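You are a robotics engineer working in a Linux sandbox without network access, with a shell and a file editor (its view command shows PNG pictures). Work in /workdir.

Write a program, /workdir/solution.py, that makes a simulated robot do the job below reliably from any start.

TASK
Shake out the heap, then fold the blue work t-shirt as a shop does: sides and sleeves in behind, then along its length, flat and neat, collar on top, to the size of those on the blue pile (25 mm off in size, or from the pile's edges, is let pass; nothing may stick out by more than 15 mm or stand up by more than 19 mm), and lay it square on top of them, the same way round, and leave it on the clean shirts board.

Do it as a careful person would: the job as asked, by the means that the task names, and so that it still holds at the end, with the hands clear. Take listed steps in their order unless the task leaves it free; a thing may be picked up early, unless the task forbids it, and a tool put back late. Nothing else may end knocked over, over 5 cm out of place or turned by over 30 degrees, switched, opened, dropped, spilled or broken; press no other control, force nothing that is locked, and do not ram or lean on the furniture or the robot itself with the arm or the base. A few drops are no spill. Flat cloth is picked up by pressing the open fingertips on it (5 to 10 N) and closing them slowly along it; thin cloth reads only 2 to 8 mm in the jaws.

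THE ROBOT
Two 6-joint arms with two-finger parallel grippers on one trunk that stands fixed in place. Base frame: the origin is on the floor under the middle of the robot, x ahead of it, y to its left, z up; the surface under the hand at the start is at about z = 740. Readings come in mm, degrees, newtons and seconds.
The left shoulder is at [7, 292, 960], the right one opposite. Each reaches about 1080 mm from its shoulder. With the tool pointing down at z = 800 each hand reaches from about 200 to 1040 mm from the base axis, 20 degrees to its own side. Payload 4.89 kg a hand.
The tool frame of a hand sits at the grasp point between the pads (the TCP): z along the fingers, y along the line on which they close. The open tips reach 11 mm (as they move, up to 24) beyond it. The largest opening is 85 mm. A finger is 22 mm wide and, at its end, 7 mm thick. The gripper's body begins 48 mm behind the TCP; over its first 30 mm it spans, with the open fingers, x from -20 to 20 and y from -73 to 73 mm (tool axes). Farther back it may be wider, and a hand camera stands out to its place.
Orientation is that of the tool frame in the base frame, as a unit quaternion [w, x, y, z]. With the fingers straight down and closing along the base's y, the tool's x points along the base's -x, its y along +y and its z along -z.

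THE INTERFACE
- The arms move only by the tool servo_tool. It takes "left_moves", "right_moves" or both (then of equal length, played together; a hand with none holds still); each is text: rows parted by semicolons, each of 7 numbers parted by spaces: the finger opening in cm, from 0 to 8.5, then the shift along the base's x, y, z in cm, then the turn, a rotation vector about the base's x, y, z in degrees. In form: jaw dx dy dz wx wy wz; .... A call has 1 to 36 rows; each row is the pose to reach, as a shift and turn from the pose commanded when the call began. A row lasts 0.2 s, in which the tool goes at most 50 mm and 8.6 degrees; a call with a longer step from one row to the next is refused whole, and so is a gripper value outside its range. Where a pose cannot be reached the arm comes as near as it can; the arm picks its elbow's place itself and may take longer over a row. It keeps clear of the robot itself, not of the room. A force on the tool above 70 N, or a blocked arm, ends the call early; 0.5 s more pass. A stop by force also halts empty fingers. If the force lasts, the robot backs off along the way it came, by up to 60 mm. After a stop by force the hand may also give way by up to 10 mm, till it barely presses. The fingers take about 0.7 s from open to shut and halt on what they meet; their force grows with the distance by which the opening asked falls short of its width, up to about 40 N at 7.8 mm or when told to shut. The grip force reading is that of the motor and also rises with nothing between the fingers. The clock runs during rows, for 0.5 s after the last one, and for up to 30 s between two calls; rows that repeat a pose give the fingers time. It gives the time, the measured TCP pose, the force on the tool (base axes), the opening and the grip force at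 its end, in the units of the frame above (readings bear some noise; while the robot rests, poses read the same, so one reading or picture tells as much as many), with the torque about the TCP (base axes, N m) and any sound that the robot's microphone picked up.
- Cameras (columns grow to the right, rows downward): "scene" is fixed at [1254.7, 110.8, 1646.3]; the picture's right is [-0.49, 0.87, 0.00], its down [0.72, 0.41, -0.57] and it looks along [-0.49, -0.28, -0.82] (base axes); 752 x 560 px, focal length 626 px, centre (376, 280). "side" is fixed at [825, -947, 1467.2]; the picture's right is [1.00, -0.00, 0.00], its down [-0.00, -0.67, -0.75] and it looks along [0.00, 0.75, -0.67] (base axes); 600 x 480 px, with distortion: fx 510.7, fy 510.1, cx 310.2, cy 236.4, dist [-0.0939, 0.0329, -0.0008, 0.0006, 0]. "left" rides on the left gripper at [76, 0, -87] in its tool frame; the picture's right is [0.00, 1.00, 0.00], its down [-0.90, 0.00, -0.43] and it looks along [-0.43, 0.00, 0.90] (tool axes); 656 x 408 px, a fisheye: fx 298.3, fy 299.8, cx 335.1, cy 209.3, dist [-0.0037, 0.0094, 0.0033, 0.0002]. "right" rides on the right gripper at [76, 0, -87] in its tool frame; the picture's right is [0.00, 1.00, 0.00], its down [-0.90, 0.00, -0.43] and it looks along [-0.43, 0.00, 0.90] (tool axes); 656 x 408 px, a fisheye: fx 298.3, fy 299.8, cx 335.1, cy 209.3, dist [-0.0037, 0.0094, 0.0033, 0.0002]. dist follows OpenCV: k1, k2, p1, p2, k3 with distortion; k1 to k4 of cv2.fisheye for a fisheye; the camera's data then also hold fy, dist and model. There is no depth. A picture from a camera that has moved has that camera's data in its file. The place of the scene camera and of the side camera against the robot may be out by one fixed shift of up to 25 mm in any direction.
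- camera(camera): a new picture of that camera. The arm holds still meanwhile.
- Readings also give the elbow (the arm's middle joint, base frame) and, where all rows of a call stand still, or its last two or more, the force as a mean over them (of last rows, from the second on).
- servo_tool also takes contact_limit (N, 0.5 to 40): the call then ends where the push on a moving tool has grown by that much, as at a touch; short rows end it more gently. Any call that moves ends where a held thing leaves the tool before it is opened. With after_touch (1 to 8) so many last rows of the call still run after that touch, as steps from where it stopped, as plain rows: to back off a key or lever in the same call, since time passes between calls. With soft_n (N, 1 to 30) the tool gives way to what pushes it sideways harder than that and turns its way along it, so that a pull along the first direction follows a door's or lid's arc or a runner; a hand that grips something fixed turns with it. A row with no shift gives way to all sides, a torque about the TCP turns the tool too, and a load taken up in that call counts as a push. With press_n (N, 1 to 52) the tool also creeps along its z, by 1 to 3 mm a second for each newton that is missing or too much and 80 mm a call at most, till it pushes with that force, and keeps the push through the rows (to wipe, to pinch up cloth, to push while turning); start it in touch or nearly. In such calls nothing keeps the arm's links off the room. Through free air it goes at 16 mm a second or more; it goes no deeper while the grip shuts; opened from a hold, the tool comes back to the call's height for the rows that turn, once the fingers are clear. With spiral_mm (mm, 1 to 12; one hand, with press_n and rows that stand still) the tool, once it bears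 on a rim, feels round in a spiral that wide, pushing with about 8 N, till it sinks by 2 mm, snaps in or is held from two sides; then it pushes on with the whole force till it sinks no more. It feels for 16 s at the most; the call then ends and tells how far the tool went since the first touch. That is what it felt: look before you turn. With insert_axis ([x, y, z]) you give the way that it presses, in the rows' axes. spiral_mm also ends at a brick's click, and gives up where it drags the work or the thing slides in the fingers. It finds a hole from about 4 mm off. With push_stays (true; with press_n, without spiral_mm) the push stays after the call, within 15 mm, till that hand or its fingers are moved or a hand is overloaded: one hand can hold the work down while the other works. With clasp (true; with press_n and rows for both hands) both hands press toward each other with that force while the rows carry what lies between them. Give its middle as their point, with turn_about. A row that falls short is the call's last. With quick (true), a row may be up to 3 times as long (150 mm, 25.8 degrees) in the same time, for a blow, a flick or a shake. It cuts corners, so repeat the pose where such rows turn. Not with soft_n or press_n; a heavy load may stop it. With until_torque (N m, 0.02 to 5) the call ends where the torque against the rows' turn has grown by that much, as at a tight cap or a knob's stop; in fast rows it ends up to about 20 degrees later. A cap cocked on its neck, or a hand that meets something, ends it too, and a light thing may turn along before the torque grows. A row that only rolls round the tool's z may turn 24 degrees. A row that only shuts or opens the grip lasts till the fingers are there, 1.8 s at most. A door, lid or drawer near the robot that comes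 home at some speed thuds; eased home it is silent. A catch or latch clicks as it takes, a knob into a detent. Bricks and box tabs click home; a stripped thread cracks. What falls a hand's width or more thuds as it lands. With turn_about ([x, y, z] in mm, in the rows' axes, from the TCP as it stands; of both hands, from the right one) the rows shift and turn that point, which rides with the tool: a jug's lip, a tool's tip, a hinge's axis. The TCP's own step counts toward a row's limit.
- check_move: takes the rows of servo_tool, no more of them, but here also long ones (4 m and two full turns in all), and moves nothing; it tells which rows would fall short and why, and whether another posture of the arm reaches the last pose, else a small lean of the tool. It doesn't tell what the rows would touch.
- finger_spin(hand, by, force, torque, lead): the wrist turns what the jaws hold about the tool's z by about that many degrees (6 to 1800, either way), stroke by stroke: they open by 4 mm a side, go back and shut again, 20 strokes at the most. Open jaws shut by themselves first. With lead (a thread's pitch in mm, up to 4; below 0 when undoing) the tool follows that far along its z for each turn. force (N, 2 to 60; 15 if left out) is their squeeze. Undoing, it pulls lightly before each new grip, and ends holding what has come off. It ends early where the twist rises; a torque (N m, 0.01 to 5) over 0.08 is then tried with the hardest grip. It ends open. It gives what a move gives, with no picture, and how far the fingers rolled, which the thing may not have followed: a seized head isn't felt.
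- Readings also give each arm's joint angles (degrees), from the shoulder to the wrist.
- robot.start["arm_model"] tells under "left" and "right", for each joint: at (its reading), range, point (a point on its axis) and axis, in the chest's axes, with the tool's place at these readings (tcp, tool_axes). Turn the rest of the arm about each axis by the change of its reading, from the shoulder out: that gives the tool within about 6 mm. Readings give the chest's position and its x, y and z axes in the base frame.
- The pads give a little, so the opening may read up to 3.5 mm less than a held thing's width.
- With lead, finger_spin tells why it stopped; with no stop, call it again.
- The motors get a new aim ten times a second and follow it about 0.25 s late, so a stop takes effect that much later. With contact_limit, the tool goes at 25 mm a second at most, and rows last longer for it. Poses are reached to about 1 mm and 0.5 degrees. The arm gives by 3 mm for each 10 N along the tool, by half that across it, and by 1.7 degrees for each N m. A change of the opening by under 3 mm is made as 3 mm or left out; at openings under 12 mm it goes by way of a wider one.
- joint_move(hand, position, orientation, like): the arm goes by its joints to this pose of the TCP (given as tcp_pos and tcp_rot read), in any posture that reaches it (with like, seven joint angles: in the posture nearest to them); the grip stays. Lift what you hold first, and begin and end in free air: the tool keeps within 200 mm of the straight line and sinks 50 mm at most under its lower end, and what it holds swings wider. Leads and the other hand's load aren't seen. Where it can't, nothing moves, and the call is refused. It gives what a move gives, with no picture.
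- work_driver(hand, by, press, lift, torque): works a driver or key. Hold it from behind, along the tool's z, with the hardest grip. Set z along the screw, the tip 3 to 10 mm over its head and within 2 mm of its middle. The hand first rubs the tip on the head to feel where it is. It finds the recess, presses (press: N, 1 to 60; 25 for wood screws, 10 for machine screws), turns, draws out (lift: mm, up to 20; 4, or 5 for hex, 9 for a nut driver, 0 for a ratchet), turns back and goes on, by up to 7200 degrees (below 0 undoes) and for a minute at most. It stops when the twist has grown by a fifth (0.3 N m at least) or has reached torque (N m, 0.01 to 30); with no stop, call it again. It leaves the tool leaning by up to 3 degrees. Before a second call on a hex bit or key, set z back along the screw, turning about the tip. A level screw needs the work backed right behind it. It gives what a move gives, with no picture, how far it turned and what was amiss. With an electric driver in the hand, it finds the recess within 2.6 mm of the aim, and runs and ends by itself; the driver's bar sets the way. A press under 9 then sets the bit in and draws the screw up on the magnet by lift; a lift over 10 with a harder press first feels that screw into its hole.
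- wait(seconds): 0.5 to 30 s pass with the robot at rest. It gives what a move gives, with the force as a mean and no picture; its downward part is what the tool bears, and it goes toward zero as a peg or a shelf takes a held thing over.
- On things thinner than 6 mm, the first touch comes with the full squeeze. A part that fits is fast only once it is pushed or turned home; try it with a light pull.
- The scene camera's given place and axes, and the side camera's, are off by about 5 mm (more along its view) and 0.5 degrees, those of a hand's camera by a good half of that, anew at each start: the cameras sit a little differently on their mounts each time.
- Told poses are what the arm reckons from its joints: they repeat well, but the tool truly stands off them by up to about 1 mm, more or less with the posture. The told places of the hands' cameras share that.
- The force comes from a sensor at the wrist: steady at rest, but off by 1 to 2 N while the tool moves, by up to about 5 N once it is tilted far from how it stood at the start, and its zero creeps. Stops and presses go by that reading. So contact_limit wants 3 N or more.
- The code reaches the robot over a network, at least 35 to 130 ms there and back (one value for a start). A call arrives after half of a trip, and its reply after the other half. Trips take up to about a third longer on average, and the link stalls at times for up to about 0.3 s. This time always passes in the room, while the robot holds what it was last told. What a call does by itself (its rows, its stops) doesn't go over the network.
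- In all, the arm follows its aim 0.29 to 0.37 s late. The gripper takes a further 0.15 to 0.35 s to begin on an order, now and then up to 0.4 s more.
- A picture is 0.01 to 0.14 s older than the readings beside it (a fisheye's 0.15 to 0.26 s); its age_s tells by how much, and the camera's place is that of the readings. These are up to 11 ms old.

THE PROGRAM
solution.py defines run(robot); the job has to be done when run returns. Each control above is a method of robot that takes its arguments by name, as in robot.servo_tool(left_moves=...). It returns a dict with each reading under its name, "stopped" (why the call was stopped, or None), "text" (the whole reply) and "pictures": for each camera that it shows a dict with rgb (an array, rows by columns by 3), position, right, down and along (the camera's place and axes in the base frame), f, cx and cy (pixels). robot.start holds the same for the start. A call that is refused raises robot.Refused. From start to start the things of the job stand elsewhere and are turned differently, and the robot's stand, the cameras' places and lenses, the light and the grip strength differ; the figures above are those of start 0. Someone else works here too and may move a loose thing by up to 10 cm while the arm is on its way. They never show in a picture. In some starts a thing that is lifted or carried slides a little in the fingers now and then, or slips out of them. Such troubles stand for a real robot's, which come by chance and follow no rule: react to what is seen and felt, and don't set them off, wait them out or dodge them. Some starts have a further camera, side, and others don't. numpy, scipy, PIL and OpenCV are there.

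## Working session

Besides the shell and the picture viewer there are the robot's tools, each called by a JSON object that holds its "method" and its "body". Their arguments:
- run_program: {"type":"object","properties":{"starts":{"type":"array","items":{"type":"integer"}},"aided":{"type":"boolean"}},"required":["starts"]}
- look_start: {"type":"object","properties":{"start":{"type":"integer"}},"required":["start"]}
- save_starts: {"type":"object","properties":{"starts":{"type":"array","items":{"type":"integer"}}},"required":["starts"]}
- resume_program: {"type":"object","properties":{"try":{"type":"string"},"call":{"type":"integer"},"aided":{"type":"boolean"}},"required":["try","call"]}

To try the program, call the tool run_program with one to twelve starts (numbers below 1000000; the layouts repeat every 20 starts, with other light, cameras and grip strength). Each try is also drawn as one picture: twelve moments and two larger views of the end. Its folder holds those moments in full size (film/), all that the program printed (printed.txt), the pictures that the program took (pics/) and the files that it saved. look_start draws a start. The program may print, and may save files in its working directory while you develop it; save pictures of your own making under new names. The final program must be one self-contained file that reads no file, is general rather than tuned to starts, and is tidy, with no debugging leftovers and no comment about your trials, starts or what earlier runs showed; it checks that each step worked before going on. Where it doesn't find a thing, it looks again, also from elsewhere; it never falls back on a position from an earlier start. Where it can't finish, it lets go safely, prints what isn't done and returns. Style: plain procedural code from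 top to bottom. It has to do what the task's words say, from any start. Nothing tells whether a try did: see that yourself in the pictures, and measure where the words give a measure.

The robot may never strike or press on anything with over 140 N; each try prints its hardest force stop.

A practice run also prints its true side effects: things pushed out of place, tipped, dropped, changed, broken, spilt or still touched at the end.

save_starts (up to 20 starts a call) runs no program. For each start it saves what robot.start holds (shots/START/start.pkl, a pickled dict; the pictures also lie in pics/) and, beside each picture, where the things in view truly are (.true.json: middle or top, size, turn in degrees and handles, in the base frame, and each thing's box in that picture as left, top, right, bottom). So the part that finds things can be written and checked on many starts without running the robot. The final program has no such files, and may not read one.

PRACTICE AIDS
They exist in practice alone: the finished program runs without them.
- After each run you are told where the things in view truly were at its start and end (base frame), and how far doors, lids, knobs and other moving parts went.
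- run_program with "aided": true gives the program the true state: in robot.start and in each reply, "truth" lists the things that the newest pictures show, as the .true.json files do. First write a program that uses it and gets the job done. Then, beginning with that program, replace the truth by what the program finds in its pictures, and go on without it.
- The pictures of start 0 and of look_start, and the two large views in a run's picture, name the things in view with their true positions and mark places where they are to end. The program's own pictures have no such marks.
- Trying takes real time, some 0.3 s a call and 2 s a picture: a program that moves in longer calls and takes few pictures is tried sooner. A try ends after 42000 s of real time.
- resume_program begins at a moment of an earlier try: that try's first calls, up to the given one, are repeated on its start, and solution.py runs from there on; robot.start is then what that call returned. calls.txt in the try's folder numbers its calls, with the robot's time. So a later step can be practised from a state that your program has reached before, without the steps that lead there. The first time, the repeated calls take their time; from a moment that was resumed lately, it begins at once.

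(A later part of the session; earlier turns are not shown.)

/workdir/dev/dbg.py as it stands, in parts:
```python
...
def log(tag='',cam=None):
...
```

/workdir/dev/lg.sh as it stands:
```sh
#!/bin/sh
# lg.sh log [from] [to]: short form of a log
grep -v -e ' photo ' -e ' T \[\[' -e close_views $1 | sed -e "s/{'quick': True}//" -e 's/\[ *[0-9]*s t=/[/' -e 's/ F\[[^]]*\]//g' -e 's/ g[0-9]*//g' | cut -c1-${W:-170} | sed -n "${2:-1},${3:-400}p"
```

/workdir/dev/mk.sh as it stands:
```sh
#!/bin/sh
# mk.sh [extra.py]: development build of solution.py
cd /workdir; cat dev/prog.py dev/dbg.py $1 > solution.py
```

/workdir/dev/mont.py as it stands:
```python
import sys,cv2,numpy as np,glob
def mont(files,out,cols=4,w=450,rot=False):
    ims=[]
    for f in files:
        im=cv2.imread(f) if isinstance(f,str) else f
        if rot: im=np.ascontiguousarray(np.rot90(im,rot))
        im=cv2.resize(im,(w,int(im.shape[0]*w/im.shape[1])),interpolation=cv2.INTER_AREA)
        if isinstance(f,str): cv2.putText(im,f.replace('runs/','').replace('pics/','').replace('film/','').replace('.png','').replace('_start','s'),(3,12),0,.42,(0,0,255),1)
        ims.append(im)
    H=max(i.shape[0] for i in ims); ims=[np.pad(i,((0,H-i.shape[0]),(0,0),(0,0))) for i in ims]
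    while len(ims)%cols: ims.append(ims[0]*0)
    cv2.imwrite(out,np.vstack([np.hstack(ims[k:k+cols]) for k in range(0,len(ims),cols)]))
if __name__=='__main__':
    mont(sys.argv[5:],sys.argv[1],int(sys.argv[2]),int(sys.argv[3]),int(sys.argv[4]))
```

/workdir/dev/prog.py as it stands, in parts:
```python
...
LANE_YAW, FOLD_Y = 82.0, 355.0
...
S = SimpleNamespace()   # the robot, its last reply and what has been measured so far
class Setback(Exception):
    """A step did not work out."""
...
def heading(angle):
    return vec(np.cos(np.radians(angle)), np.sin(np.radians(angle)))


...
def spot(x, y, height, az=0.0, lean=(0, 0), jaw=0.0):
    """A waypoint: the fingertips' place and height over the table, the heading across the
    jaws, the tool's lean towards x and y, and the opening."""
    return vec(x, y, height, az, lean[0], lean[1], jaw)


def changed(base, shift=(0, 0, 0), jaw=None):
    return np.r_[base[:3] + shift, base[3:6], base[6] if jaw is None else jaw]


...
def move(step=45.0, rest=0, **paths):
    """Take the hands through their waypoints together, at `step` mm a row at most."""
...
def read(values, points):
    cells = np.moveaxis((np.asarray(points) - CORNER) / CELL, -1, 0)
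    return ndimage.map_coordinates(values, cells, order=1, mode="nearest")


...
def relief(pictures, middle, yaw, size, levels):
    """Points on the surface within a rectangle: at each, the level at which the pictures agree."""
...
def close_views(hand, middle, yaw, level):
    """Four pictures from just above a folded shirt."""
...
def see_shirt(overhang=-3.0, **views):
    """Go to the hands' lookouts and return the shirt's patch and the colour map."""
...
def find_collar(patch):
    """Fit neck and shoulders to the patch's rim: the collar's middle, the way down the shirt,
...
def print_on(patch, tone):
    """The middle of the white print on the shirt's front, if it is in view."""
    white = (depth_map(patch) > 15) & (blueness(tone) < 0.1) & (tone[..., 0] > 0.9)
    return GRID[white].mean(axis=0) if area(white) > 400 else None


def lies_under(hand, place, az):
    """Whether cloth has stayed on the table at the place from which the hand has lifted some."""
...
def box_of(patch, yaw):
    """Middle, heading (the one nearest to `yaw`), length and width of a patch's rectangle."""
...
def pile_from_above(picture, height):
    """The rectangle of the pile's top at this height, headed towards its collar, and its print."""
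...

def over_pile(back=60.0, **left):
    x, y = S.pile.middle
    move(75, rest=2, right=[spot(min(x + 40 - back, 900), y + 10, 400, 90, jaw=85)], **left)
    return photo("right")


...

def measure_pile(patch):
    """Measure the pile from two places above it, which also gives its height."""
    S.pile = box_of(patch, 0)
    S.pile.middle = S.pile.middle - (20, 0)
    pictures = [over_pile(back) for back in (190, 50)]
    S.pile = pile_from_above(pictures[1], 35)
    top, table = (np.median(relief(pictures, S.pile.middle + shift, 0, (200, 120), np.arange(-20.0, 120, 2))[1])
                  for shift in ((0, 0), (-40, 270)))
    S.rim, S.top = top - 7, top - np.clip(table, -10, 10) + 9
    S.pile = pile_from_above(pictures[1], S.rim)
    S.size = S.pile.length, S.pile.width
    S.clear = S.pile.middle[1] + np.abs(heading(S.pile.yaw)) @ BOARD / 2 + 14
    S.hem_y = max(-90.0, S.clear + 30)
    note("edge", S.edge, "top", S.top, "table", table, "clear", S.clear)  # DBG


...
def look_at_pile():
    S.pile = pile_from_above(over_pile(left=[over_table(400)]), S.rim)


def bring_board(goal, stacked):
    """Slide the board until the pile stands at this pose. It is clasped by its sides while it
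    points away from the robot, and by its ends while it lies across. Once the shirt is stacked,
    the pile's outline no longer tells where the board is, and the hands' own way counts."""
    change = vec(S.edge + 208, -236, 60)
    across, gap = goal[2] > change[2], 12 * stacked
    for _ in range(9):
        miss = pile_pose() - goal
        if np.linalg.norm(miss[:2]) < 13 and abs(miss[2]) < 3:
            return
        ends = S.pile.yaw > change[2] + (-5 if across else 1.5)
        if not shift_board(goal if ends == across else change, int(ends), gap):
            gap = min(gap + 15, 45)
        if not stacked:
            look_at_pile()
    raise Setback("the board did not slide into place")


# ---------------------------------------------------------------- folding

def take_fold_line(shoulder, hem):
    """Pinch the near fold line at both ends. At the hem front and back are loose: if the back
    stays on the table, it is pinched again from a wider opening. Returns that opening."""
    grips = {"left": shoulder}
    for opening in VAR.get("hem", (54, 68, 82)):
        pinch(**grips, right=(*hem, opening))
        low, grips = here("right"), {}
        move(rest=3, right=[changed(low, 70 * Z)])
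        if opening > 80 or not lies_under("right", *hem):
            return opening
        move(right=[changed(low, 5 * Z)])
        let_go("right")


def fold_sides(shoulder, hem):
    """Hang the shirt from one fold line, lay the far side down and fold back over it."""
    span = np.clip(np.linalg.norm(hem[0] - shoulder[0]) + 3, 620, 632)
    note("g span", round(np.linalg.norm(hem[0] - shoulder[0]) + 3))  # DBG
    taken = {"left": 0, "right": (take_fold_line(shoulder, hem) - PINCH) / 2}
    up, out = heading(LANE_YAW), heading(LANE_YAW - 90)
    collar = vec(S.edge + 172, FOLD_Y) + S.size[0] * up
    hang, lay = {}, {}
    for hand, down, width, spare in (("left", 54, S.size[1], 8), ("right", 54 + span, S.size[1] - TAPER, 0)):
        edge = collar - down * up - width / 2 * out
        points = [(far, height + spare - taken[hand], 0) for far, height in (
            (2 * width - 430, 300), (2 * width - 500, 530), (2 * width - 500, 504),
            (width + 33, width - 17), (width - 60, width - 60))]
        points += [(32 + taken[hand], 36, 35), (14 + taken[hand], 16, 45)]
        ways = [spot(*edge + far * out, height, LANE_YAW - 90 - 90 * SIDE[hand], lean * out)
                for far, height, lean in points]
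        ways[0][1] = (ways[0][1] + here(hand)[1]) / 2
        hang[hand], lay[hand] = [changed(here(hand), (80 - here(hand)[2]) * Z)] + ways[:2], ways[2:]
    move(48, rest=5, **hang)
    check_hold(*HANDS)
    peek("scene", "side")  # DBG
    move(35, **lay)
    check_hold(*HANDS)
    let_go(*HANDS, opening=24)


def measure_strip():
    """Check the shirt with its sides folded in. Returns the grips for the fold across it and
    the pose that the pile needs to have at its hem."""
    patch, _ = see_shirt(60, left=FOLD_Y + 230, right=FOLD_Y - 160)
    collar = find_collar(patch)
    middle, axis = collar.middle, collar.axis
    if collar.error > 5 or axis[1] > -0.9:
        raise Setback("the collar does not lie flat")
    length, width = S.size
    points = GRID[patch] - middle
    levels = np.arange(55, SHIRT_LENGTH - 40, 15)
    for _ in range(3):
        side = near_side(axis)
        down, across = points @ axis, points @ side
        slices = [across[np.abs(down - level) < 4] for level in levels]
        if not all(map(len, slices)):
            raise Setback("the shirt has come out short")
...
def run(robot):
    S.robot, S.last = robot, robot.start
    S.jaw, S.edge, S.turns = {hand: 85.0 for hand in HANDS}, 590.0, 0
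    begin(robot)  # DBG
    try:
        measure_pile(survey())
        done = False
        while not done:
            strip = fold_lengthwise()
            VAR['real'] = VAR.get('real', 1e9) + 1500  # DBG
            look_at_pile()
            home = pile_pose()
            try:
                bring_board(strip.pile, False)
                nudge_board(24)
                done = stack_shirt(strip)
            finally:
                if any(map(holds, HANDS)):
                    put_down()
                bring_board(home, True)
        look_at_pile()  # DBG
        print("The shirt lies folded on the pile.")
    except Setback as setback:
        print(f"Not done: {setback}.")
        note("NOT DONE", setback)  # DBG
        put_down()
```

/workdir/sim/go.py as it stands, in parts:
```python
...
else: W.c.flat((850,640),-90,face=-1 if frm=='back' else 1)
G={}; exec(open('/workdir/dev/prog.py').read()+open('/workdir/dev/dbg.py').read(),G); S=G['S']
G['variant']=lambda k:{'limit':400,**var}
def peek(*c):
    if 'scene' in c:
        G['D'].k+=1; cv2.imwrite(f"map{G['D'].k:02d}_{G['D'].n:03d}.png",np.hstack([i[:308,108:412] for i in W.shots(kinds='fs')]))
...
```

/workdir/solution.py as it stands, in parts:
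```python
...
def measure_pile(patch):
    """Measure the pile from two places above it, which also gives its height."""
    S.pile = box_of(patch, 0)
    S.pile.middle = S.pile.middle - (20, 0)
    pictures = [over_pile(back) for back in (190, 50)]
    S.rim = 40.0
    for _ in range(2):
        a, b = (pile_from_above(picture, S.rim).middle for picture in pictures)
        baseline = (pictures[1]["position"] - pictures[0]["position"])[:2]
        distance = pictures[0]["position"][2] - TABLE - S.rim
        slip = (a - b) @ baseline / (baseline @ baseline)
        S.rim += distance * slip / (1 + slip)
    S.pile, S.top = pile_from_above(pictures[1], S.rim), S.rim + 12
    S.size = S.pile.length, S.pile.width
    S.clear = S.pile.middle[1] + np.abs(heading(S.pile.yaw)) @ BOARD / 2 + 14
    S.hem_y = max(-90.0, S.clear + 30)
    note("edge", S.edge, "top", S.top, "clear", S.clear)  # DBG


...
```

```bash
cd /workdir; python3 - <<'E'
s=open('dev/prog.py').read()
def rep(a,b):
    global s
    assert s.count(a)==1,(s.count(a),a); s=s.replace(a,b)
a=s.index('def measure_pile(patch):'); b=s.index('    S.size = S.pile.length, S.pile.width')
s=s[:a]+'''def measure_pile(patch):
    """Measure the pile from above: its height, its rectangle and the room that it leaves."""
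    S.pile = box_of(patch, 0)
    picture = over_pile()
    pile = pile_from_above(picture, 35)
    pictures = close_views("right", pile.middle, pile.yaw, 40)
    level = np.median(relief(pictures, pile.middle, pile.yaw, (240, 180), np.arange(0.0, 120, 2))[1])
    S.rim, S.top = level - 7, level + 9
    S.pile = pile_from_above(picture, S.rim)
'''+s[b:]
rep('"top", S.top, "table", table, "clear"','"top", S.top, "clear"')
rep('''def over_pile(back=60.0, **left):
    x, y = S.pile.middle
    move(75, rest=2, right=[spot(min(x + 40 - back, 900), y + 10, 400, 90, jaw=85)], **left)''','''def over_pile(**left):
    x, y = S.pile.middle
    move(75, rest=2, right=[spot(min(x - 20, 900), y + 10, 400, 90, jaw=85)], **left)''')
rep('''    raise Setback("the board did not slide into place")
''','''    raise Setback("the board did not slide into place")


def return_board(home):
    for _ in range(2):
        bring_board(home, True)
        look_at_pile()
        if np.linalg.norm(S.pile.middle - home[:2]) < 32 and abs(S.pile.yaw - home[2]) < 15:
            return
    raise Setback("the board is not back in its place")
''')
rep('''                bring_board(home, True)
        look_at_pile()  # DBG
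''','''                return_board(home)
''')
rep('''        move(rest=3, right=[changed(low, 70 * Z)])
''','''        move(rest=2, right=[changed(low, 40 * Z)]); lies_under("right", *hem)  # DBG
        move(rest=3, right=[changed(low, 70 * Z)])
''')
rep('''        if opening > 80 or not lies_under("right", *hem):
''','''        peek("scene", "side")  # DBG
        if not lies_under("right", *hem) or opening > 80:
''')
open('dev/prog.py','w').write(s)
E
cat > dev/x10.py <<'E'
def variant(k):
    return dict(real=2.9*3600,**{
     240:dict(hem=(28,54,82)), 241:dict(), 242:dict(hem=(46,62,82),upend=1,inset=15), 245:dict(hem=(28,62,82),h=85),
     246:dict(upend=1,inset=30), 247:dict(hem=(66,82)), 250:dict(hem=(28,54,82),inset=30,h=85), 253:dict(hem=(46,62,82),patjaw=0),
     255:dict(steer=0,patjaw=60), 256:dict(hem=(66,82),upend=1,inset=15), 257:dict(redo=1), 259:dict(hem=(46,62,82),h=125)}[k])
E
(TAG=p timeout 500 python3 -u sim/go.py 9 a flat "dict(limit=175,pats=1,flat=50)" > /tmp/p.txt 2>&1 &  TAG=q timeout 500 python3 -u sim/go.py 12 a back "dict(limit=70)" > /tmp/q.txt 2>&1; wait); cat /tmp/p.txt /tmp/q.txt;  sh dev/lg.sh /tmp/w/p_start9/log.txt | grep -v '>move' | cut -c1-150; sh dev/lg.sh /tmp/w/q_start12/log.txt | grep -v '>move' | cut -c1-150
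```

```text
Another try: the collar does not lie flat.
WARN call 32 of 4 rows {('right', 'reach'): (820, 3)} {'right': [573.0, 195.0, 1268.0]}
t 176 board [ 919. -438.  -12.] along -473.0 71.0 across 297.0 918.0 top 788.0 real 373
t 74 board [ 923. -447.    9.] along -236.0 196.0 across 502.0 1212.0 top 767.0 real 77
      p_start9 {'limit': 175, 'pats': 1, 'flat': 50} 18:33:16
      pile 35 [ 914.5 -433.8] -12.0 395 294 None
      pile 41 [ 914.2 -434.9] -11.9 391 291 None
      edge 585.0 top 57.0 clear -233.85556893479514
      collar [851. 580. -90.] error 0.52
      area 331837.5 front True turns 0
      hem corner [ 615. -108.] [ 615. -108.] hem 0 side 90 from collar 727 flaw 0
      span 618
 17 [18.2] p2>pinch>work_jaws {'press_n': 7} l:[698,525,3,-90,0,0] w3.0 r:[722,-89,1,90,0,0] w3.0
 18 [19.7] take_fold_line>p2>pinch  l:[698,525,6,-90,0,0] w3.0 r:[722,-89,4,90,0,0] w3.0
      under 0.0 [0. 0. 0. 0.]
      under 0.0 [0. 0. 0. 0.]
 25 [33.6] fold_lengthwise>fold_sides>let_go  l:[642,711,48,-98,45,-6] w24.0 r:[580,94,48,82,45,-6] w24.0
      collar [640. 610. -10.] error 3.73
      SETBACK the collar does not lie flat
 29 [37.0] fold_lengthwise>put_down>let_go  l:[581,585,506,0,20,0] w85.0 r:[605,195,440,0,20,0] w85.0
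 31 [39.8] fold_lengthwise>put_down>let_go  l:[605,560,440,0,20,0] w85.0 r:[581,195,506,0,20,0] w85.0
      collar [638. 609. -10.] error 3.79
      area 183750.0 front True turns 0
 38 [51.5] pinch_near_end>pinch>work_jaws {'press_n': 7} l:[613,106,1,-30,0,0] w3.0 r:[605,-440,440,0,20,0] w85.0
 39 [53.0] shake_out>pinch_near_end>pinch  l:[613,106,5,-30,0,0] w3.0 r:[605,-440,440,0,20,0] w85.0
 42 [58.7] shake_out>take_lowest>shake  l:[645,100,930,-45,59,-32] w3.0 r:[690,-170,240,48,60,67] w85.0
      end [628. 109. 991.] share 1.02
 48 [65.5] shake_out>take_lowest>work_jaws  l:[645,100,930,-45,59,-32] w3.0 r:[645,121,273,35,74,52] w3.0
      length 657
 50 [70.1] spread_further>lay_down>shake  l:[585,542,590,-90,0,0] w3.0 r:[585,-90,590,90,2,1] w3.0
 52 [76.5] fold_lengthwise>spread_further>let_go  l:[1002,540,74,-90,10,1] w40.0 r:[1052,-90,30,90,32,11] w3.0
      collar [1040. -115.   72.] error 3.67
      area 158193.75 front False turns 0
 55 [80.3] shake_out>pinch_near_end>let_go  l:[605,380,440,0,20,0] w85.0 r:[1028,-98,67,90,32,11] w85.0
 58 [87.4] pinch_near_end>pinch>work_jaws {'press_n': 7} l:[605,680,440,0,20,0] w85.0 r:[757,143,1,39,0,0] w3.0
 59 [88.9] shake_out>pinch_near_end>pinch  l:[605,680,440,0,20,0] w85.0 r:[757,143,5,39,0,0] w3.0
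 62 [94.8] shake_out>take_lowest>shake  l:[690,170,240,-48,60,-67] w85.0 r:[645,-100,930,45,59,32] w3.0
      end [667. -91. 900.] share 0.98
 68 [101.4] shake_out>take_lowest>work_jaws  l:[683,-103,183,-35,74,-52] w3.0 r:[645,-100,930,45,59,32] w3.0
      length 748
 70 [106.8] spread_further>lay_down>shake  l:[585,610,590,-90,0,0] w3.0 r:[585,-90,590,90,2,1] w3.0
 72 [113.2] fold_lengthwise>spread_further>let_go  l:[1000,608,74,-90,12,2] w40.0 r:[1052,-90,30,90,32,11] w3.0
      collar [703.  15.  47.] error 0.86
      area 229262.5 front True turns 0
 75 [117.0] shake_out>pinch_near_end>let_go  l:[605,380,440,0,20,0] w85.0 r:[1028,-98,67,90,32,11] w85.0
 78 [124.1] pinch_near_end>pinch>work_jaws {'press_n': 7} l:[619,200,1,-21,0,0] w3.0 r:[605,-440,440,0,20,0] w85.0
 79 [125.6] shake_out>pinch_near_end>pinch  l:[619,200,5,-21,0,0] w3.0 r:[605,-440,440,0,20,0] w85.0
 82 [131.3] shake_out>take_lowest>shake  l:[645,100,930,-45,59,-32] w3.0 r:[690,-170,240,48,60,67] w85.0
      end [ 610.  115. 1006.] share 1.02
 88 [138.1] shake_out>take_lowest>work_jaws  l:[645,100,930,-45,59,-32] w3.0 r:[626,127,288,35,74,52] w3.0
      length 642
 90 [142.7] spread_further>lay_down>shake  l:[585,527,590,-90,0,0] w3.0 r:[585,-90,590,90,2,1] w3.0
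 92 [149.1] fold_lengthwise>spread_further>let_go  l:[1002,527,74,-90,10,1] w40.0 r:[1052,-90,30,90,32,11] w3.0
      collar [853. 464. -44.] error 3.54
      area 160506.25 front True turns 0
 96 [156.0] spread_further>pinch>work_jaws {'press_n': 7} l:[770,281,3,-44,0,0] w3.0 r:[1052,-90,30,90,32,11] w3.0
 97 [157.5] fold_lengthwise>spread_further>pinch  l:[770,281,6,-44,0,0] w3.0 r:[1052,-90,30,90,32,11] w3.0
 99 [162.5] spread_further>lay_down>shake  l:[585,490,590,-90,0,0] w3.0 r:[585,-90,590,90,2,1] w3.0
101 [168.9] fold_lengthwise>spread_further>let_go  l:[1003,479,74,-90,9,1] w40.0 r:[1028,-98,67,90,32,11] w40.0
      collar [868. 488. -84.] error 1.72
      area 221381.25 front False turns 1
      hem corner [798. -98.] [ 792. -116.] hem 4 side 113 from collar 609 flaw 69
106 [176.0] spread_further>pinch>work_jaws {'press_n': 7} l:[687,391,3,-84,0,0] w3.0 r:[810,-78,3,90,0,0] w3.0
      time limit
      end 18:39:29 cpu 320.5
      q_start12 {'limit': 70} 18:33:16
      pile 35 [ 918.4 -444.7] 9.1 396 295 None
      pile 41 [ 918.  -445.8] 9.1 391 291 None
      edge 585.0 top 57.0 clear -252.7410379895489
      collar [851. 580. -90.] error 0.52
      area 331756.25 front False turns 0
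      hem corner [ 615. -108.] [ 615. -108.] hem 0 side 90 from collar 727 flaw 0
 17 [17.8] spread_further>pinch>work_jaws {'press_n': 7} l:[661,508,3,-90,0,0] w3.0 r:[635,-88,3,90,0,0] w3.0
 18 [19.3] fold_lengthwise>spread_further>pinch  l:[661,508,6,-90,0,0] w3.0 r:[635,-88,6,90,0,0] w3.0
 20 [23.9] spread_further>lay_down>shake  l:[585,520,590,-90,0,0] w3.0 r:[585,-90,590,90,2,1] w3.0
 22 [30.3] fold_lengthwise>spread_further>let_go  l:[1003,519,74,-90,9,1] w40.0 r:[1028,-98,67,90,32,11] w40.0
      collar [846. 581. -90.] error 0.86
      area 302662.5 front True turns 1
      hem corner [ 620. -102.] [ 618. -103.] hem 0 side 90 from collar 721 flaw 3
      span 611
 27 [37.8] p2>pinch>work_jaws {'press_n': 7} l:[693,523,3,-90,0,0] w3.0 r:[724,-84,1,90,0,0] w3.0
 28 [39.3] take_fold_line>p2>pinch  l:[693,523,6,-90,0,0] w3.0 r:[724,-84,4,90,0,0] w3.0
      under 0.0 [0. 0. 0. 0.]
      under 0.07 [0.   0.   0.   0.01]
 35 [53.2] fold_lengthwise>fold_sides>let_go  l:[642,712,48,-98,45,-6] w24.0 r:[580,95,48,82,45,-6] w24.0
      collar [813. 737. -98.] error 0.73
      strip near [161, 170, 161, 149, 149, 150, 151, 153, 152, 152, 154, 152, 152, 153, 149, 152, 150, 150, 151, 151, 149, 151, 149, 149, 151, 146, 14
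      strip heights [ 1.18795166  4.51403809 19.40988525]
      pile 41 [ 918.4 -446.7] 9.0 392 292 None
      shift [ 918. -447.    9.] [ 812. -268.   52.] 0 104 {'left': 22.8203125, 'right': 0.0}
 50 [68.2] bring_board>shift_board {'contact_limit': 8} l:[796,-287,5,-81,16,-26] w0.0 r:[851,-637,3,99,-1,8] w0.0
 51 [70.7] bring_board>shift_board {'press_n': 13, 'clasp': True} l:[796,-287,5,-81,16,-26] w0.0 r:[851,-637,3,99,-1,8] w0.0
      time limit
      end 18:34:33 cpu 63.8
```

```bash
cd /workdir; python3 dev/mont.py v/p.png 3 600 0 $(ls /tmp/w/p_start9/map*.png | tail -n +4 | head -6); grep -h -B0 -A1 "collar" runs/013_*/log.txt | grep -B1 "strip near" | grep collar
```

```text
      collar [802. 719. -93.] error 2.6
      collar [798. 734. -91.] error 1.81
      collar [803. 721. -92.] error 2.05
      collar [790. 729. -90.] error 3.22
      collar [802. 712. -93.] error 3.0
      collar [805. 720. -92.] error 2.09
      collar [794. 724. -93.] error 3.09
```

View /workdir/v/p.png

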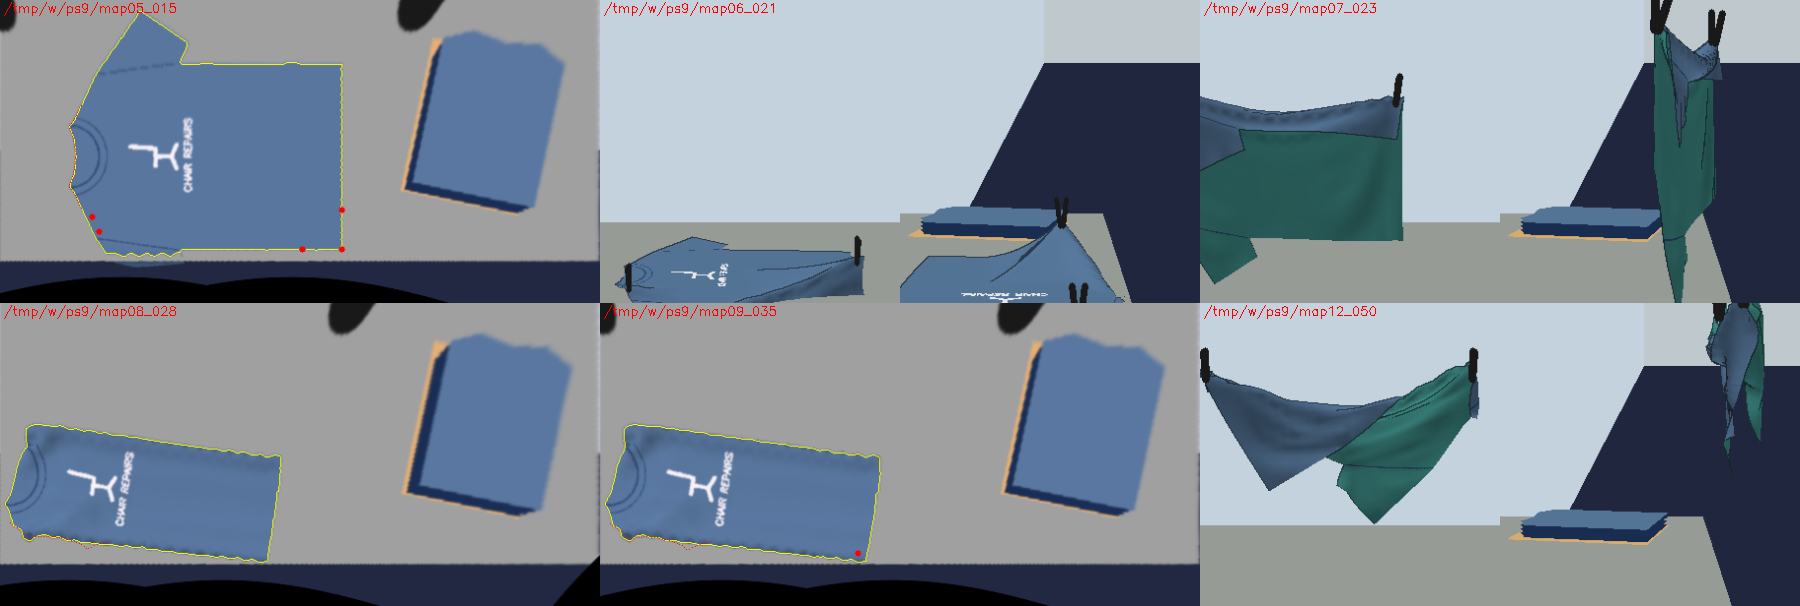

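```bash
cd /workdir; cat > dev/pics.py <<'E'
"""pics.py: the saved pictures of a run, each with the log line of the move before it"""
import glob,json,re,cv2,numpy as np
def load(f):
    p=json.load(open(f[:-4]+'.json')); p['rgb']=cv2.imread(f)[:,:,::-1].copy(); p['position']=np.array(p['position']); return p
def listing(d):
    F=[f for f in sorted(glob.glob(d+'/pics/*.png')) if '/000_' not in f]; out=[]; last=''; it=iter(F)
    for l in open(d+'/log.txt'):
        m=re.match(r'\s*(\d+) photo (\w+)',l)
        if m:
            f=next(it,None)
            if f is None: break
            assert f.endswith(m[2]+'.png'),(f,l); out.append((int(m[1]),last,f))
        elif re.match(r'\s*\d+ \[',l): last=l.split('] ')[1].split(' ')[0]
    return out
def program():
    G={}; exec(open('/workdir/dev/prog.py').read(),G)
    for n in('note','show','mark','chart','glance','peek'): G[n]=lambda *a,**k:None
    G['VAR']={}; return G,G['S']
E
cat > /tmp/st.py <<'E'
import sys; sys.path.insert(0,'/workdir/dev'); from pics import *
G,S=program(); G['move']=lambda *a,**k:None
for d in sorted(glob.glob('/workdir/runs/013_*')):
    L=[f for n,w,f in listing(d) if 'measure_strip>see_shirt' in w]; t=open(d+'/log.txt').read(); S.edge,S.clear=[float(v) for v in re.search(r'edge (\S+) top \S+ clear (\S+)',t).groups()]
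    for a,b in zip(L[::2],L[1::2]):
        P={'left':load(a),'right':load(b)}; G['photo']=P.get; patch,tone=G['see_shirt'](60,left=585,right=195); c=G['find_collar'](patch); box=G['box_of'](patch,82); ax=-G['heading'](box.yaw); top=box.middle-box.length/2*ax; pr=G['print_on'](patch,tone); M=np.c_[ax,G['near_side'](ax)]
        print(d[-3:],'err',round(c.error,1),'collar-top',((c.middle-top)@M).round(),'print',None if pr is None else ((pr-top)@M).round(),round(box.yaw,1),round(box.length),round(box.width),G['area'](patch))
E
python3 /tmp/st.py
```

```text
220 err 2.6 collar-top [7. 4.] print [257.  12.] 84.2 686 289 177512.5
221 err 1.8 collar-top [ 8. 13.] print [285.  -8.] 84.8 700 292 179243.75
222 err 2.1 collar-top [ 8. 11.] print [262.   7.] 84.2 700 281 181625.0
223 err 3.2 collar-top [ 4. 21.] print [280.   1.] 84.7 697 285 178093.75
224 err 3.0 collar-top [6. 4.] print [262.  14.] 85.3 688 276 174231.25
230 err 2.1 collar-top [ 9. 14.] print [265.  15.] 84.4 699 290 183987.5
231 err 3.1 collar-top [2. 7.] print [276.  -1.] 84.3 691 295 180506.25
```

```bash
cd /workdir; python3 - <<'E'
s=open('dev/prog.py').read()
def rep(a,b):
    global s
    assert s.count(a)==1,(s.count(a),a); s=s.replace(a,b)
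rep('''    patch, _ = see_shirt(60, left=FOLD_Y + 230, right=FOLD_Y - 160)
    collar = find_collar(patch)
    middle, axis = collar.middle, collar.axis
    if collar.error > 5 or axis[1] > -0.9:
        raise Setback("the collar does not lie flat")
''','''    patch, tone = see_shirt(60, left=FOLD_Y + 230, right=FOLD_Y - 160)
    box, motif = box_of(patch, LANE_YAW), print_on(patch, tone)
    axis = -heading(box.yaw)
    middle = box.middle - (box.length / 2 - 6) * axis
    if motif is None or np.linalg.norm(motif - middle - 260 * axis) > 70 or abs(box.yaw - LANE_YAW) > 12:
        raise Setback("the shirt does not lie straight with its front up")
''')
open('dev/prog.py','w').write(s)
E
TAG=p timeout 500 python3 -u sim/go.py 9 a flat "dict(limit=175,pats=1,flat=50)" > /tmp/p.txt 2>&1; cat /tmp/p.txt;  sh dev/lg.sh /tmp/w/p_start9/log.txt | grep -v '>move' | cut -c1-150 | tail -32; sh dev/mk.sh dev/x10.py; cp dev/prog.py dev/prog_014.py
```

```text
clasp gaps [17.3, 14.7]
clasp gaps [16.8, 15.2]
clasp gaps [19.1, 12.9]
WARN call 66 of 12 rows {('right', 'arms1-4'): (16, 8)} {'left': [876.0, 328.0, 768.0], 'right': [638.0, 355.0, 769.0]}
WARN call 69 of 25 rows {('right', 'arms1-4'): (24, 0)} {'left': [771.0, -348.0, 832.0], 'right': [554.0, -333.0, 837.0]}
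Another try: the shirt does not lie flat.
clasp gaps [31.5, 24.5]
clasp gaps [28.2, 27.8]
clasp gaps [28.2, 27.8]
t 176 board [ 919. -437.  -12.] along -337.0 -112.0 across 522.0 763.0 top 836.0 real 139
 56 [80.4] bring_board>shift_board {'turn_about': [153.28303478425994, 162.48038112083293, 0.0]} l:[666,34,3,-97,1,-12] w0.0 r:[615,-375,3,83,1,8] w0.
      pile 41 [ 691.8 -181.7] 82.9 392 293 None
      pile 41 [ 695.  -157.4] 82.9 392 293 None
 66 [96.4] fold_onto_pile>pinch>work_jaws {'press_n': 7} l:[873,329,4,-7,-8,1] w3.0 r:[646,357,6,12,20,4] w3.0
 67 [97.9] stack_shirt>fold_onto_pile>pinch  l:[873,329,8,-7,-8,1] w3.0 r:[646,357,10,12,20,4] w3.0
 69 [104.7] stack_shirt>fold_onto_pile>let_go  l:[762,-338,109,-8,27,-29] w30.0 r:[553,-338,118,11,2,14] w30.0
      stack heights [49.0222168  58.31719971 72.45386963 84.42887573 86.14897034 88.97199585] rim 41.0
      pile 50 [ 674.9 -161. ] 82.7 397 326 [ 667.5276 -208.6489]
      beyond [ 5. 36.] print None
      SETBACK the shirt does not lie flat
 82 [119.9] stack_shirt>pinch>work_jaws {'press_n': 7} l:[605,400,440,0,20,0] w85.0 r:[687,-217,71,-7,0,0] w3.0
 83 [121.4] stack_shirt>pinch  l:[605,400,440,0,20,0] w85.0 r:[687,-217,74,-7,0,0] w3.0
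 84 [122.7] stack_shirt>put_down>let_go  l:[581,400,506,0,20,0] w85.0 r:[687,-217,74,-7,0,0] w3.0
 87 [130.6] stack_shirt>put_down>let_go  l:[605,560,440,0,20,0] w85.0 r:[787,215,186,45,15,13] w85.0
      shift [ 695. -157.   83.] [ 793. -236.   60.] 1 56 {'left': 2.875, 'right': 0.0}
 90 [136.5] return_board>bring_board>shift_board {'contact_limit': 8} l:[670,90,3,-97,0,-11] w0.0 r:[612,-375,3,83,1,8] w0.0
 91 [139.8] return_board>bring_board>shift_board {'press_n': 13, 'clasp': True} l:[670,90,3,-97,0,-11] w0.0 r:[612,-375,3,83,1,8] w0.0
 92 [142.3] return_board>bring_board>shift_board {'turn_about': [83.91167943579728, 220.63209010242514, 0.0]} l:[850,-26,3,-120,-4,-10] w0.0 r:[644,-3
      shift [ 793. -236.   60.] [ 878. -376.   10.] 0 61 {'left': 9.1640625, 'right': 0.0}
 95 [147.0] return_board>bring_board>shift_board {'contact_limit': 8} l:[603,-188,3,-30,16,-4] w0.0 r:[930,-377,3,150,-7,4] w0.0
 96 [150.3] return_board>bring_board>shift_board {'press_n': 13, 'clasp': True} l:[603,-188,3,-30,16,-4] w0.0 r:[930,-377,3,150,-7,4] w0.0
 97 [154.2] return_board>bring_board>shift_board {'turn_about': [-139.86242425879368, 142.43661526428866, 0.0]} l:[799,-226,3,-80,7,-15] w0.0 r:[853,-
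      shift [ 878. -376.   10.] [ 915. -436.  -12.] 0 150 {'left': 21.921875, 'right': 0.0}
100 [158.1] return_board>bring_board>shift_board {'contact_limit': 8} l:[707,-213,4,-80,15,-25] w0.0 r:[770,-586,3,100,-1,8] w0.0
101 [161.4] return_board>bring_board>shift_board {'press_n': 13, 'clasp': True} l:[707,-213,4,-80,15,-25] w0.0 r:[770,-586,3,100,-1,8] w0.0
102 [163.5] return_board>bring_board>shift_board {'turn_about': [107.94583859700845, 213.32087269502807, 0.0]} l:[810,-249,4,-102,5,-29] w0.0 r:[743,-
      pile 41 [ 915.4 -434.6] -12.0 392 291 None
      collar [928. 189. 137.] error 4.23
      area 40087.5 front True turns 0
110 [174.8] shake_out>grab_heap>work_jaws  l:[818,257,75,-12,0,0] w0.0 r:[605,-500,440,0,20,0] w85.0
      time limit
      end 18:44:07 cpu 127.1
```

{"method": "run_program", "body": {"starts": [240,241,242,245,246,247,250,253,255,256,257,259], "aided": true}}

```text
start 240: the program ran to its end; ended at 550 s after 280 calls; force stops 0; side effects: work tee is still touched; picture: runs/014_start240/film.png
truly, at the start (base frame, mm): clean shirts board top [945.0, -379.0, 781.0], turned -76.0 degrees; blue work t-shirt middle [823.0, 37.0, 784.0], its own corners (two of the hem, then the upper outer ends) [[917.0, 45.0, 743.0], [813.0, 19.0, 742.0], [904.0, 162.0, 752.0], [892.0, -22.0, 741.0]], the middle of its top edge [714.0, 69.0, 744.0], 12% lying open
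truly, at the end (base frame, mm): clean shirts board top [938.0, -373.0, 781.0], turned -75.0 degrees; blue work t-shirt middle [951.0, 209.0, 754.0], its own corners (two of the hem, then the upper outer ends) [[898.0, 523.0, 742.0], [891.0, 493.0, 745.0], [1001.0, 56.0, 758.0], [797.0, 123.0, 752.0]], the middle of its top edge [1077.0, -68.0, 751.0], 43% lying open; clean shirts board middle [938.0, -373.0, 744.0], turned -75.0 degrees; folded work t-shirt middle [944.0, -374.0, 758.0], turned -76.0 degrees; folded work t-shirt middle [924.0, -374.0, 778.0], turned -73.0 degrees
Another try: the shirt does not lie flat.
Another try: the cloth is out of the right hand's reach.
Another try: the left hand lost the cloth.
Not done: the shirt did not come to lie flat with its sides folded in.

start 241: the program ran to its end; ended at 532 s after 263 calls; force stops 0; side effects: work tee is still touched; picture: runs/014_start241/film.png
truly, at the start (base frame, mm): clean shirts board top [890.0, -368.0, 781.0], turned -105.0 degrees; blue work t-shirt middle [807.0, 83.0, 784.0], its own corners (two of the hem, then the upper outer ends) [[713.0, 75.0, 743.0], [817.0, 101.0, 742.0], [726.0, -42.0, 752.0], [738.0, 142.0, 741.0]], the middle of its top edge [916.0, 51.0, 744.0], 12% lying open; folded work t-shirt middle [883.0, -362.0, 778.0], turned -103.0 degrees
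truly, at the end (base frame, mm): clean shirts board top [880.0, -369.0, 781.0], turned -104.0 degrees; blue work t-shirt middle [919.0, 284.0, 748.0], its own corners (two of the hem, then the upper outer ends) [[1018.0, -120.0, 742.0], [713.0, 99.0, 742.0], [957.0, 597.0, 741.0], [660.0, 268.0, 744.0]], the middle of its top edge [919.0, 540.0, 747.0], 53% lying open
Another try: the sides are not folded in evenly.
Another try: the shirt does not lie flat.

start 242: the program ran to its end; ended at 514 s after 244 calls; force stops 0; side effects: work tee is still touched; picture: runs/014_start242/film.png
truly, at the start (base frame, mm): clean shirts board top [898.0, -384.0, 781.0], turned -74.0 degrees; blue work t-shirt middle [823.0, 37.0, 784.0], its own corners (two of the hem, then the upper outer ends) [[917.0, 45.0, 743.0], [813.0, 19.0, 742.0], [904.0, 162.0, 752.0], [892.0, -22.0, 741.0]], the middle of its top edge [714.0, 69.0, 744.0], 12% lying open; folded work t-shirt middle [889.0, -382.0, 778.0], turned -73.0 degrees; folded work t-shirt middle [904.0, -385.0, 758.0], turned -76.0 degrees; clean shirts board middle [898.0, -384.0, 744.0], turned -74.0 degrees
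truly, at the end (base frame, mm): clean shirts board top [898.0, -384.0, 781.0], turned -74.0 degrees; blue work t-shirt middle [728.0, 260.0, 747.0], its own corners (two of the hem, then the upper outer ends) [[630.0, 255.0, 756.0], [607.0, 253.0, 567.0], [539.0, 249.0, 645.0], [792.0, 141.0, 754.0]], the middle of its top edge [808.0, 226.0, 752.0], 22% lying open
Another try: the shirt does not lie flat.
Another try: the left hand lost the cloth.

start 245: the simulator could not run this start; take another

start 246: the program ran to its end; ended at 423 s after 209 calls; force stops 0; side effects: work pile was pushed out of place; shirts board was pushed out of place; picture: runs/014_start246/film.png
truly, at the start (base frame, mm): clean shirts board top [923.0, -352.0, 781.0], turned -81.0 degrees; blue work t-shirt middle [807.0, 83.0, 784.0], its own corners (two of the hem, then the upper outer ends) [[713.0, 75.0, 743.0], [817.0, 101.0, 742.0], [726.0, -42.0, 752.0], [738.0, 142.0, 741.0]], the middle of its top edge [916.0, 51.0, 744.0], 12% lying open; folded work t-shirt middle [914.0, -349.0, 778.0], turned -80.0 degrees; folded work t-shirt middle [930.0, -345.0, 758.0], turned -83.0 degrees; clean shirts board middle [923.0, -352.0, 744.0], turned -81.0 degrees
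truly, at the end (base frame, mm): clean shirts board top [719.0, -158.0, 781.0], turned -9.0 degrees; blue work t-shirt middle [847.0, 222.0, 786.0], its own corners (two of the hem, then the upper outer ends) [[704.0, 234.0, 743.0], [829.0, 230.0, 741.0], [878.0, 297.0, 741.0], [841.0, 246.0, 788.0]], the middle of its top edge [880.0, 311.0, 768.0], 13% lying open
Another try: the shirt does not lie flat.
Not done: the board did not slide into place.

start 247: the program ran to its end; ended at 314 s after 173 calls; force stops 0; side effects: none; picture: runs/014_start247/film.png
truly, at the start (base frame, mm): clean shirts board top [941.0, -344.0, 781.0], turned -99.0 degrees; blue work t-shirt middle [807.0, 83.0, 784.0], its own corners (two of the hem, then the upper outer ends) [[713.0, 75.0, 743.0], [817.0, 101.0, 742.0], [726.0, -42.0, 752.0], [738.0, 142.0, 741.0]], the middle of its top edge [916.0, 51.0, 744.0], 12% lying open
truly, at the end (base frame, mm): clean shirts board top [934.0, -338.0, 781.0], turned -98.0 degrees; blue work t-shirt middle [907.0, -318.0, 799.0], its own corners (two of the hem, then the upper outer ends) [[1018.0, -304.0, 795.0], [1032.0, -384.0, 795.0], [981.0, -277.0, 797.0], [988.0, -395.0, 812.0]], the middle of its top edge [1096.0, -349.0, 790.0], 30% lying open; folded work t-shirt middle [926.0, -333.0, 778.0], turned -96.0 degrees; folded work t-shirt middle [942.0, -347.0, 758.0], turned -99.0 degrees; clean shirts board middle [934.0, -338.0, 744.0], turned -98.0 degrees
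The shirt lies folded on the pile.

start 250: the simulator could not run this start; take another

start 253: the program ran to its end; ended at 358 s after 187 calls; force stops 0; side effects: none; picture: runs/014_start253/film.png
truly, at the start (base frame, mm): clean shirts board top [887.0, -447.0, 781.0], turned -99.0 degrees; blue work t-shirt middle [823.0, 37.0, 784.0], its own corners (two of the hem, then the upper outer ends) [[917.0, 45.0, 743.0], [813.0, 19.0, 742.0], [904.0, 162.0, 752.0], [892.0, -22.0, 741.0]], the middle of its top edge [714.0, 69.0, 744.0], 12% lying open; folded work t-shirt middle [880.0, -442.0, 778.0], turned -98.0 degrees
truly, at the end (base frame, mm): clean shirts board top [875.0, -424.0, 781.0], turned -89.0 degrees; blue work t-shirt middle [862.0, -440.0, 801.0], its own corners (two of the hem, then the upper outer ends) [[971.0, -420.0, 794.0], [984.0, -511.0, 797.0], [925.0, -386.0, 797.0], [931.0, -513.0, 808.0]], the middle of its top edge [1047.0, -490.0, 784.0], 29% lying open; folded work t-shirt middle [863.0, -428.0, 778.0], turned -100.0 degrees; folded work t-shirt middle [889.0, -427.0, 758.0], turned -91.0 degrees; clean shirts board middle [875.0, -424.0, 744.0], turned -89.0 degrees
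The shirt lies folded on the pile.

start 255: the program ran to its end; ended at 535 s after 266 calls; force stops 0; side effects: work tee is still touched; picture: runs/014_start255/film.png
truly, at the start (base frame, mm): clean shirts board top [860.0, -347.0, 781.0], turned -81.0 degrees; blue work t-shirt middle [807.0, 83.0, 784.0], its own corners (two of the hem, then the upper outer ends) [[713.0, 75.0, 743.0], [817.0, 101.0, 742.0], [726.0, -42.0, 752.0], [738.0, 142.0, 741.0]], the middle of its top edge [916.0, 51.0, 744.0], 12% lying open; folded work t-shirt middle [851.0, -344.0, 778.0], turned -80.0 degrees; folded work t-shirt middle [867.0, -341.0, 758.0], turned -82.0 degrees; clean shirts board middle [860.0, -347.0, 744.0], turned -81.0 degrees
truly, at the end (base frame, mm): clean shirts board top [861.0, -352.0, 781.0], turned -79.0 degrees; blue work t-shirt middle [624.0, -75.0, 1126.0], its own corners (two of the hem, then the upper outer ends) [[647.0, -324.0, 894.0], [641.0, 95.0, 879.0], [625.0, 117.0, 1409.0], [605.0, -215.0, 950.0]], the middle of its top edge [583.0, 63.0, 1193.0], 13% lying open
Another try: the shirt does not lie flat.

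start 256: the program ran to its end; ended at 333 s after 173 calls; force stops 0; side effects: none; picture: runs/014_start256/film.png
truly, at the start (base frame, mm): clean shirts board top [865.0, -338.0, 781.0], turned -101.0 degrees; blue work t-shirt middle [823.0, 37.0, 784.0], its own corners (two of the hem, then the upper outer ends) [[917.0, 45.0, 743.0], [813.0, 19.0, 742.0], [904.0, 162.0, 752.0], [892.0, -22.0, 741.0]], the middle of its top edge [714.0, 69.0, 744.0], 12% lying open
truly, at the end (base frame, mm): clean shirts board top [863.0, -341.0, 781.0], turned -100.0 degrees; blue work t-shirt middle [848.0, -341.0, 801.0], its own corners (two of the hem, then the upper outer ends) [[954.0, -328.0, 802.0], [950.0, -388.0, 802.0], [923.0, -302.0, 797.0], [927.0, -408.0, 810.0]], the middle of its top edge [1035.0, -382.0, 778.0], 30% lying open; folded work t-shirt middle [849.0, -331.0, 778.0], turned -103.0 degrees; folded work t-shirt middle [872.0, -347.0, 758.0], turned -101.0 degrees; clean shirts board middle [863.0, -341.0, 744.0], turned -100.0 degrees
The shirt lies folded on the pile.

start 257: the program ran to its end; ended at 370 s after 187 calls; force stops 0; side effects: shirts board was pushed out of place; picture: runs/014_start257/film.png
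truly, at the start (base frame, mm): clean shirts board top [915.0, -398.0, 781.0], turned -100.0 degrees; blue work t-shirt middle [823.0, 37.0, 784.0], its own corners (two of the hem, then the upper outer ends) [[917.0, 45.0, 743.0], [813.0, 19.0, 742.0], [904.0, 162.0, 752.0], [892.0, -22.0, 741.0]], the middle of its top edge [714.0, 69.0, 744.0], 12% lying open
truly, at the end (base frame, mm): clean shirts board top [935.0, -338.0, 781.0], turned -74.0 degrees; blue work t-shirt middle [833.0, 233.0, 786.0], its own corners (two of the hem, then the upper outer ends) [[799.0, 218.0, 741.0], [868.0, 238.0, 741.0], [778.0, 248.0, 785.0], [838.0, 318.0, 769.0]], the middle of its top edge [828.0, 309.0, 743.0], 14% lying open
Another try: the shirt does not lie flat.
Not done: the board is not back in its place.

start 259: the program ran to its end; ended at 314 s after 161 calls; force stops 0; side effects: none; picture: runs/014_start259/film.png
truly, at the start (base frame, mm): clean shirts board top [895.0, -391.0, 781.0], turned -105.0 degrees; blue work t-shirt middle [807.0, 83.0, 784.0], its own corners (two of the hem, then the upper outer ends) [[713.0, 75.0, 743.0], [817.0, 101.0, 742.0], [726.0, -42.0, 752.0], [738.0, 142.0, 741.0]], the middle of its top edge [916.0, 51.0, 744.0], 12% lying open; folded work t-shirt middle [888.0, -385.0, 778.0], turned -104.0 degrees; folded work t-shirt middle [901.0, -391.0, 758.0], turned -106.0 degrees
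truly, at the end (base frame, mm): clean shirts board top [895.0, -375.0, 781.0], turned -99.0 degrees; blue work t-shirt middle [868.0, -372.0, 800.0], its own corners (two of the hem, then the upper outer ends) [[984.0, -307.0, 798.0], [975.0, -430.0, 797.0], [936.0, -331.0, 793.0], [948.0, -428.0, 809.0]], the middle of its top edge [1056.0, -420.0, 790.0], 32% lying open; folded work t-shirt middle [886.0, -371.0, 778.0], turned -98.0 degrees; folded work t-shirt middle [901.0, -383.0, 758.0], turned -100.0 degrees; clean shirts board middle [895.0, -375.0, 744.0], turned -99.0 degrees
The shirt lies folded on the pile.
```

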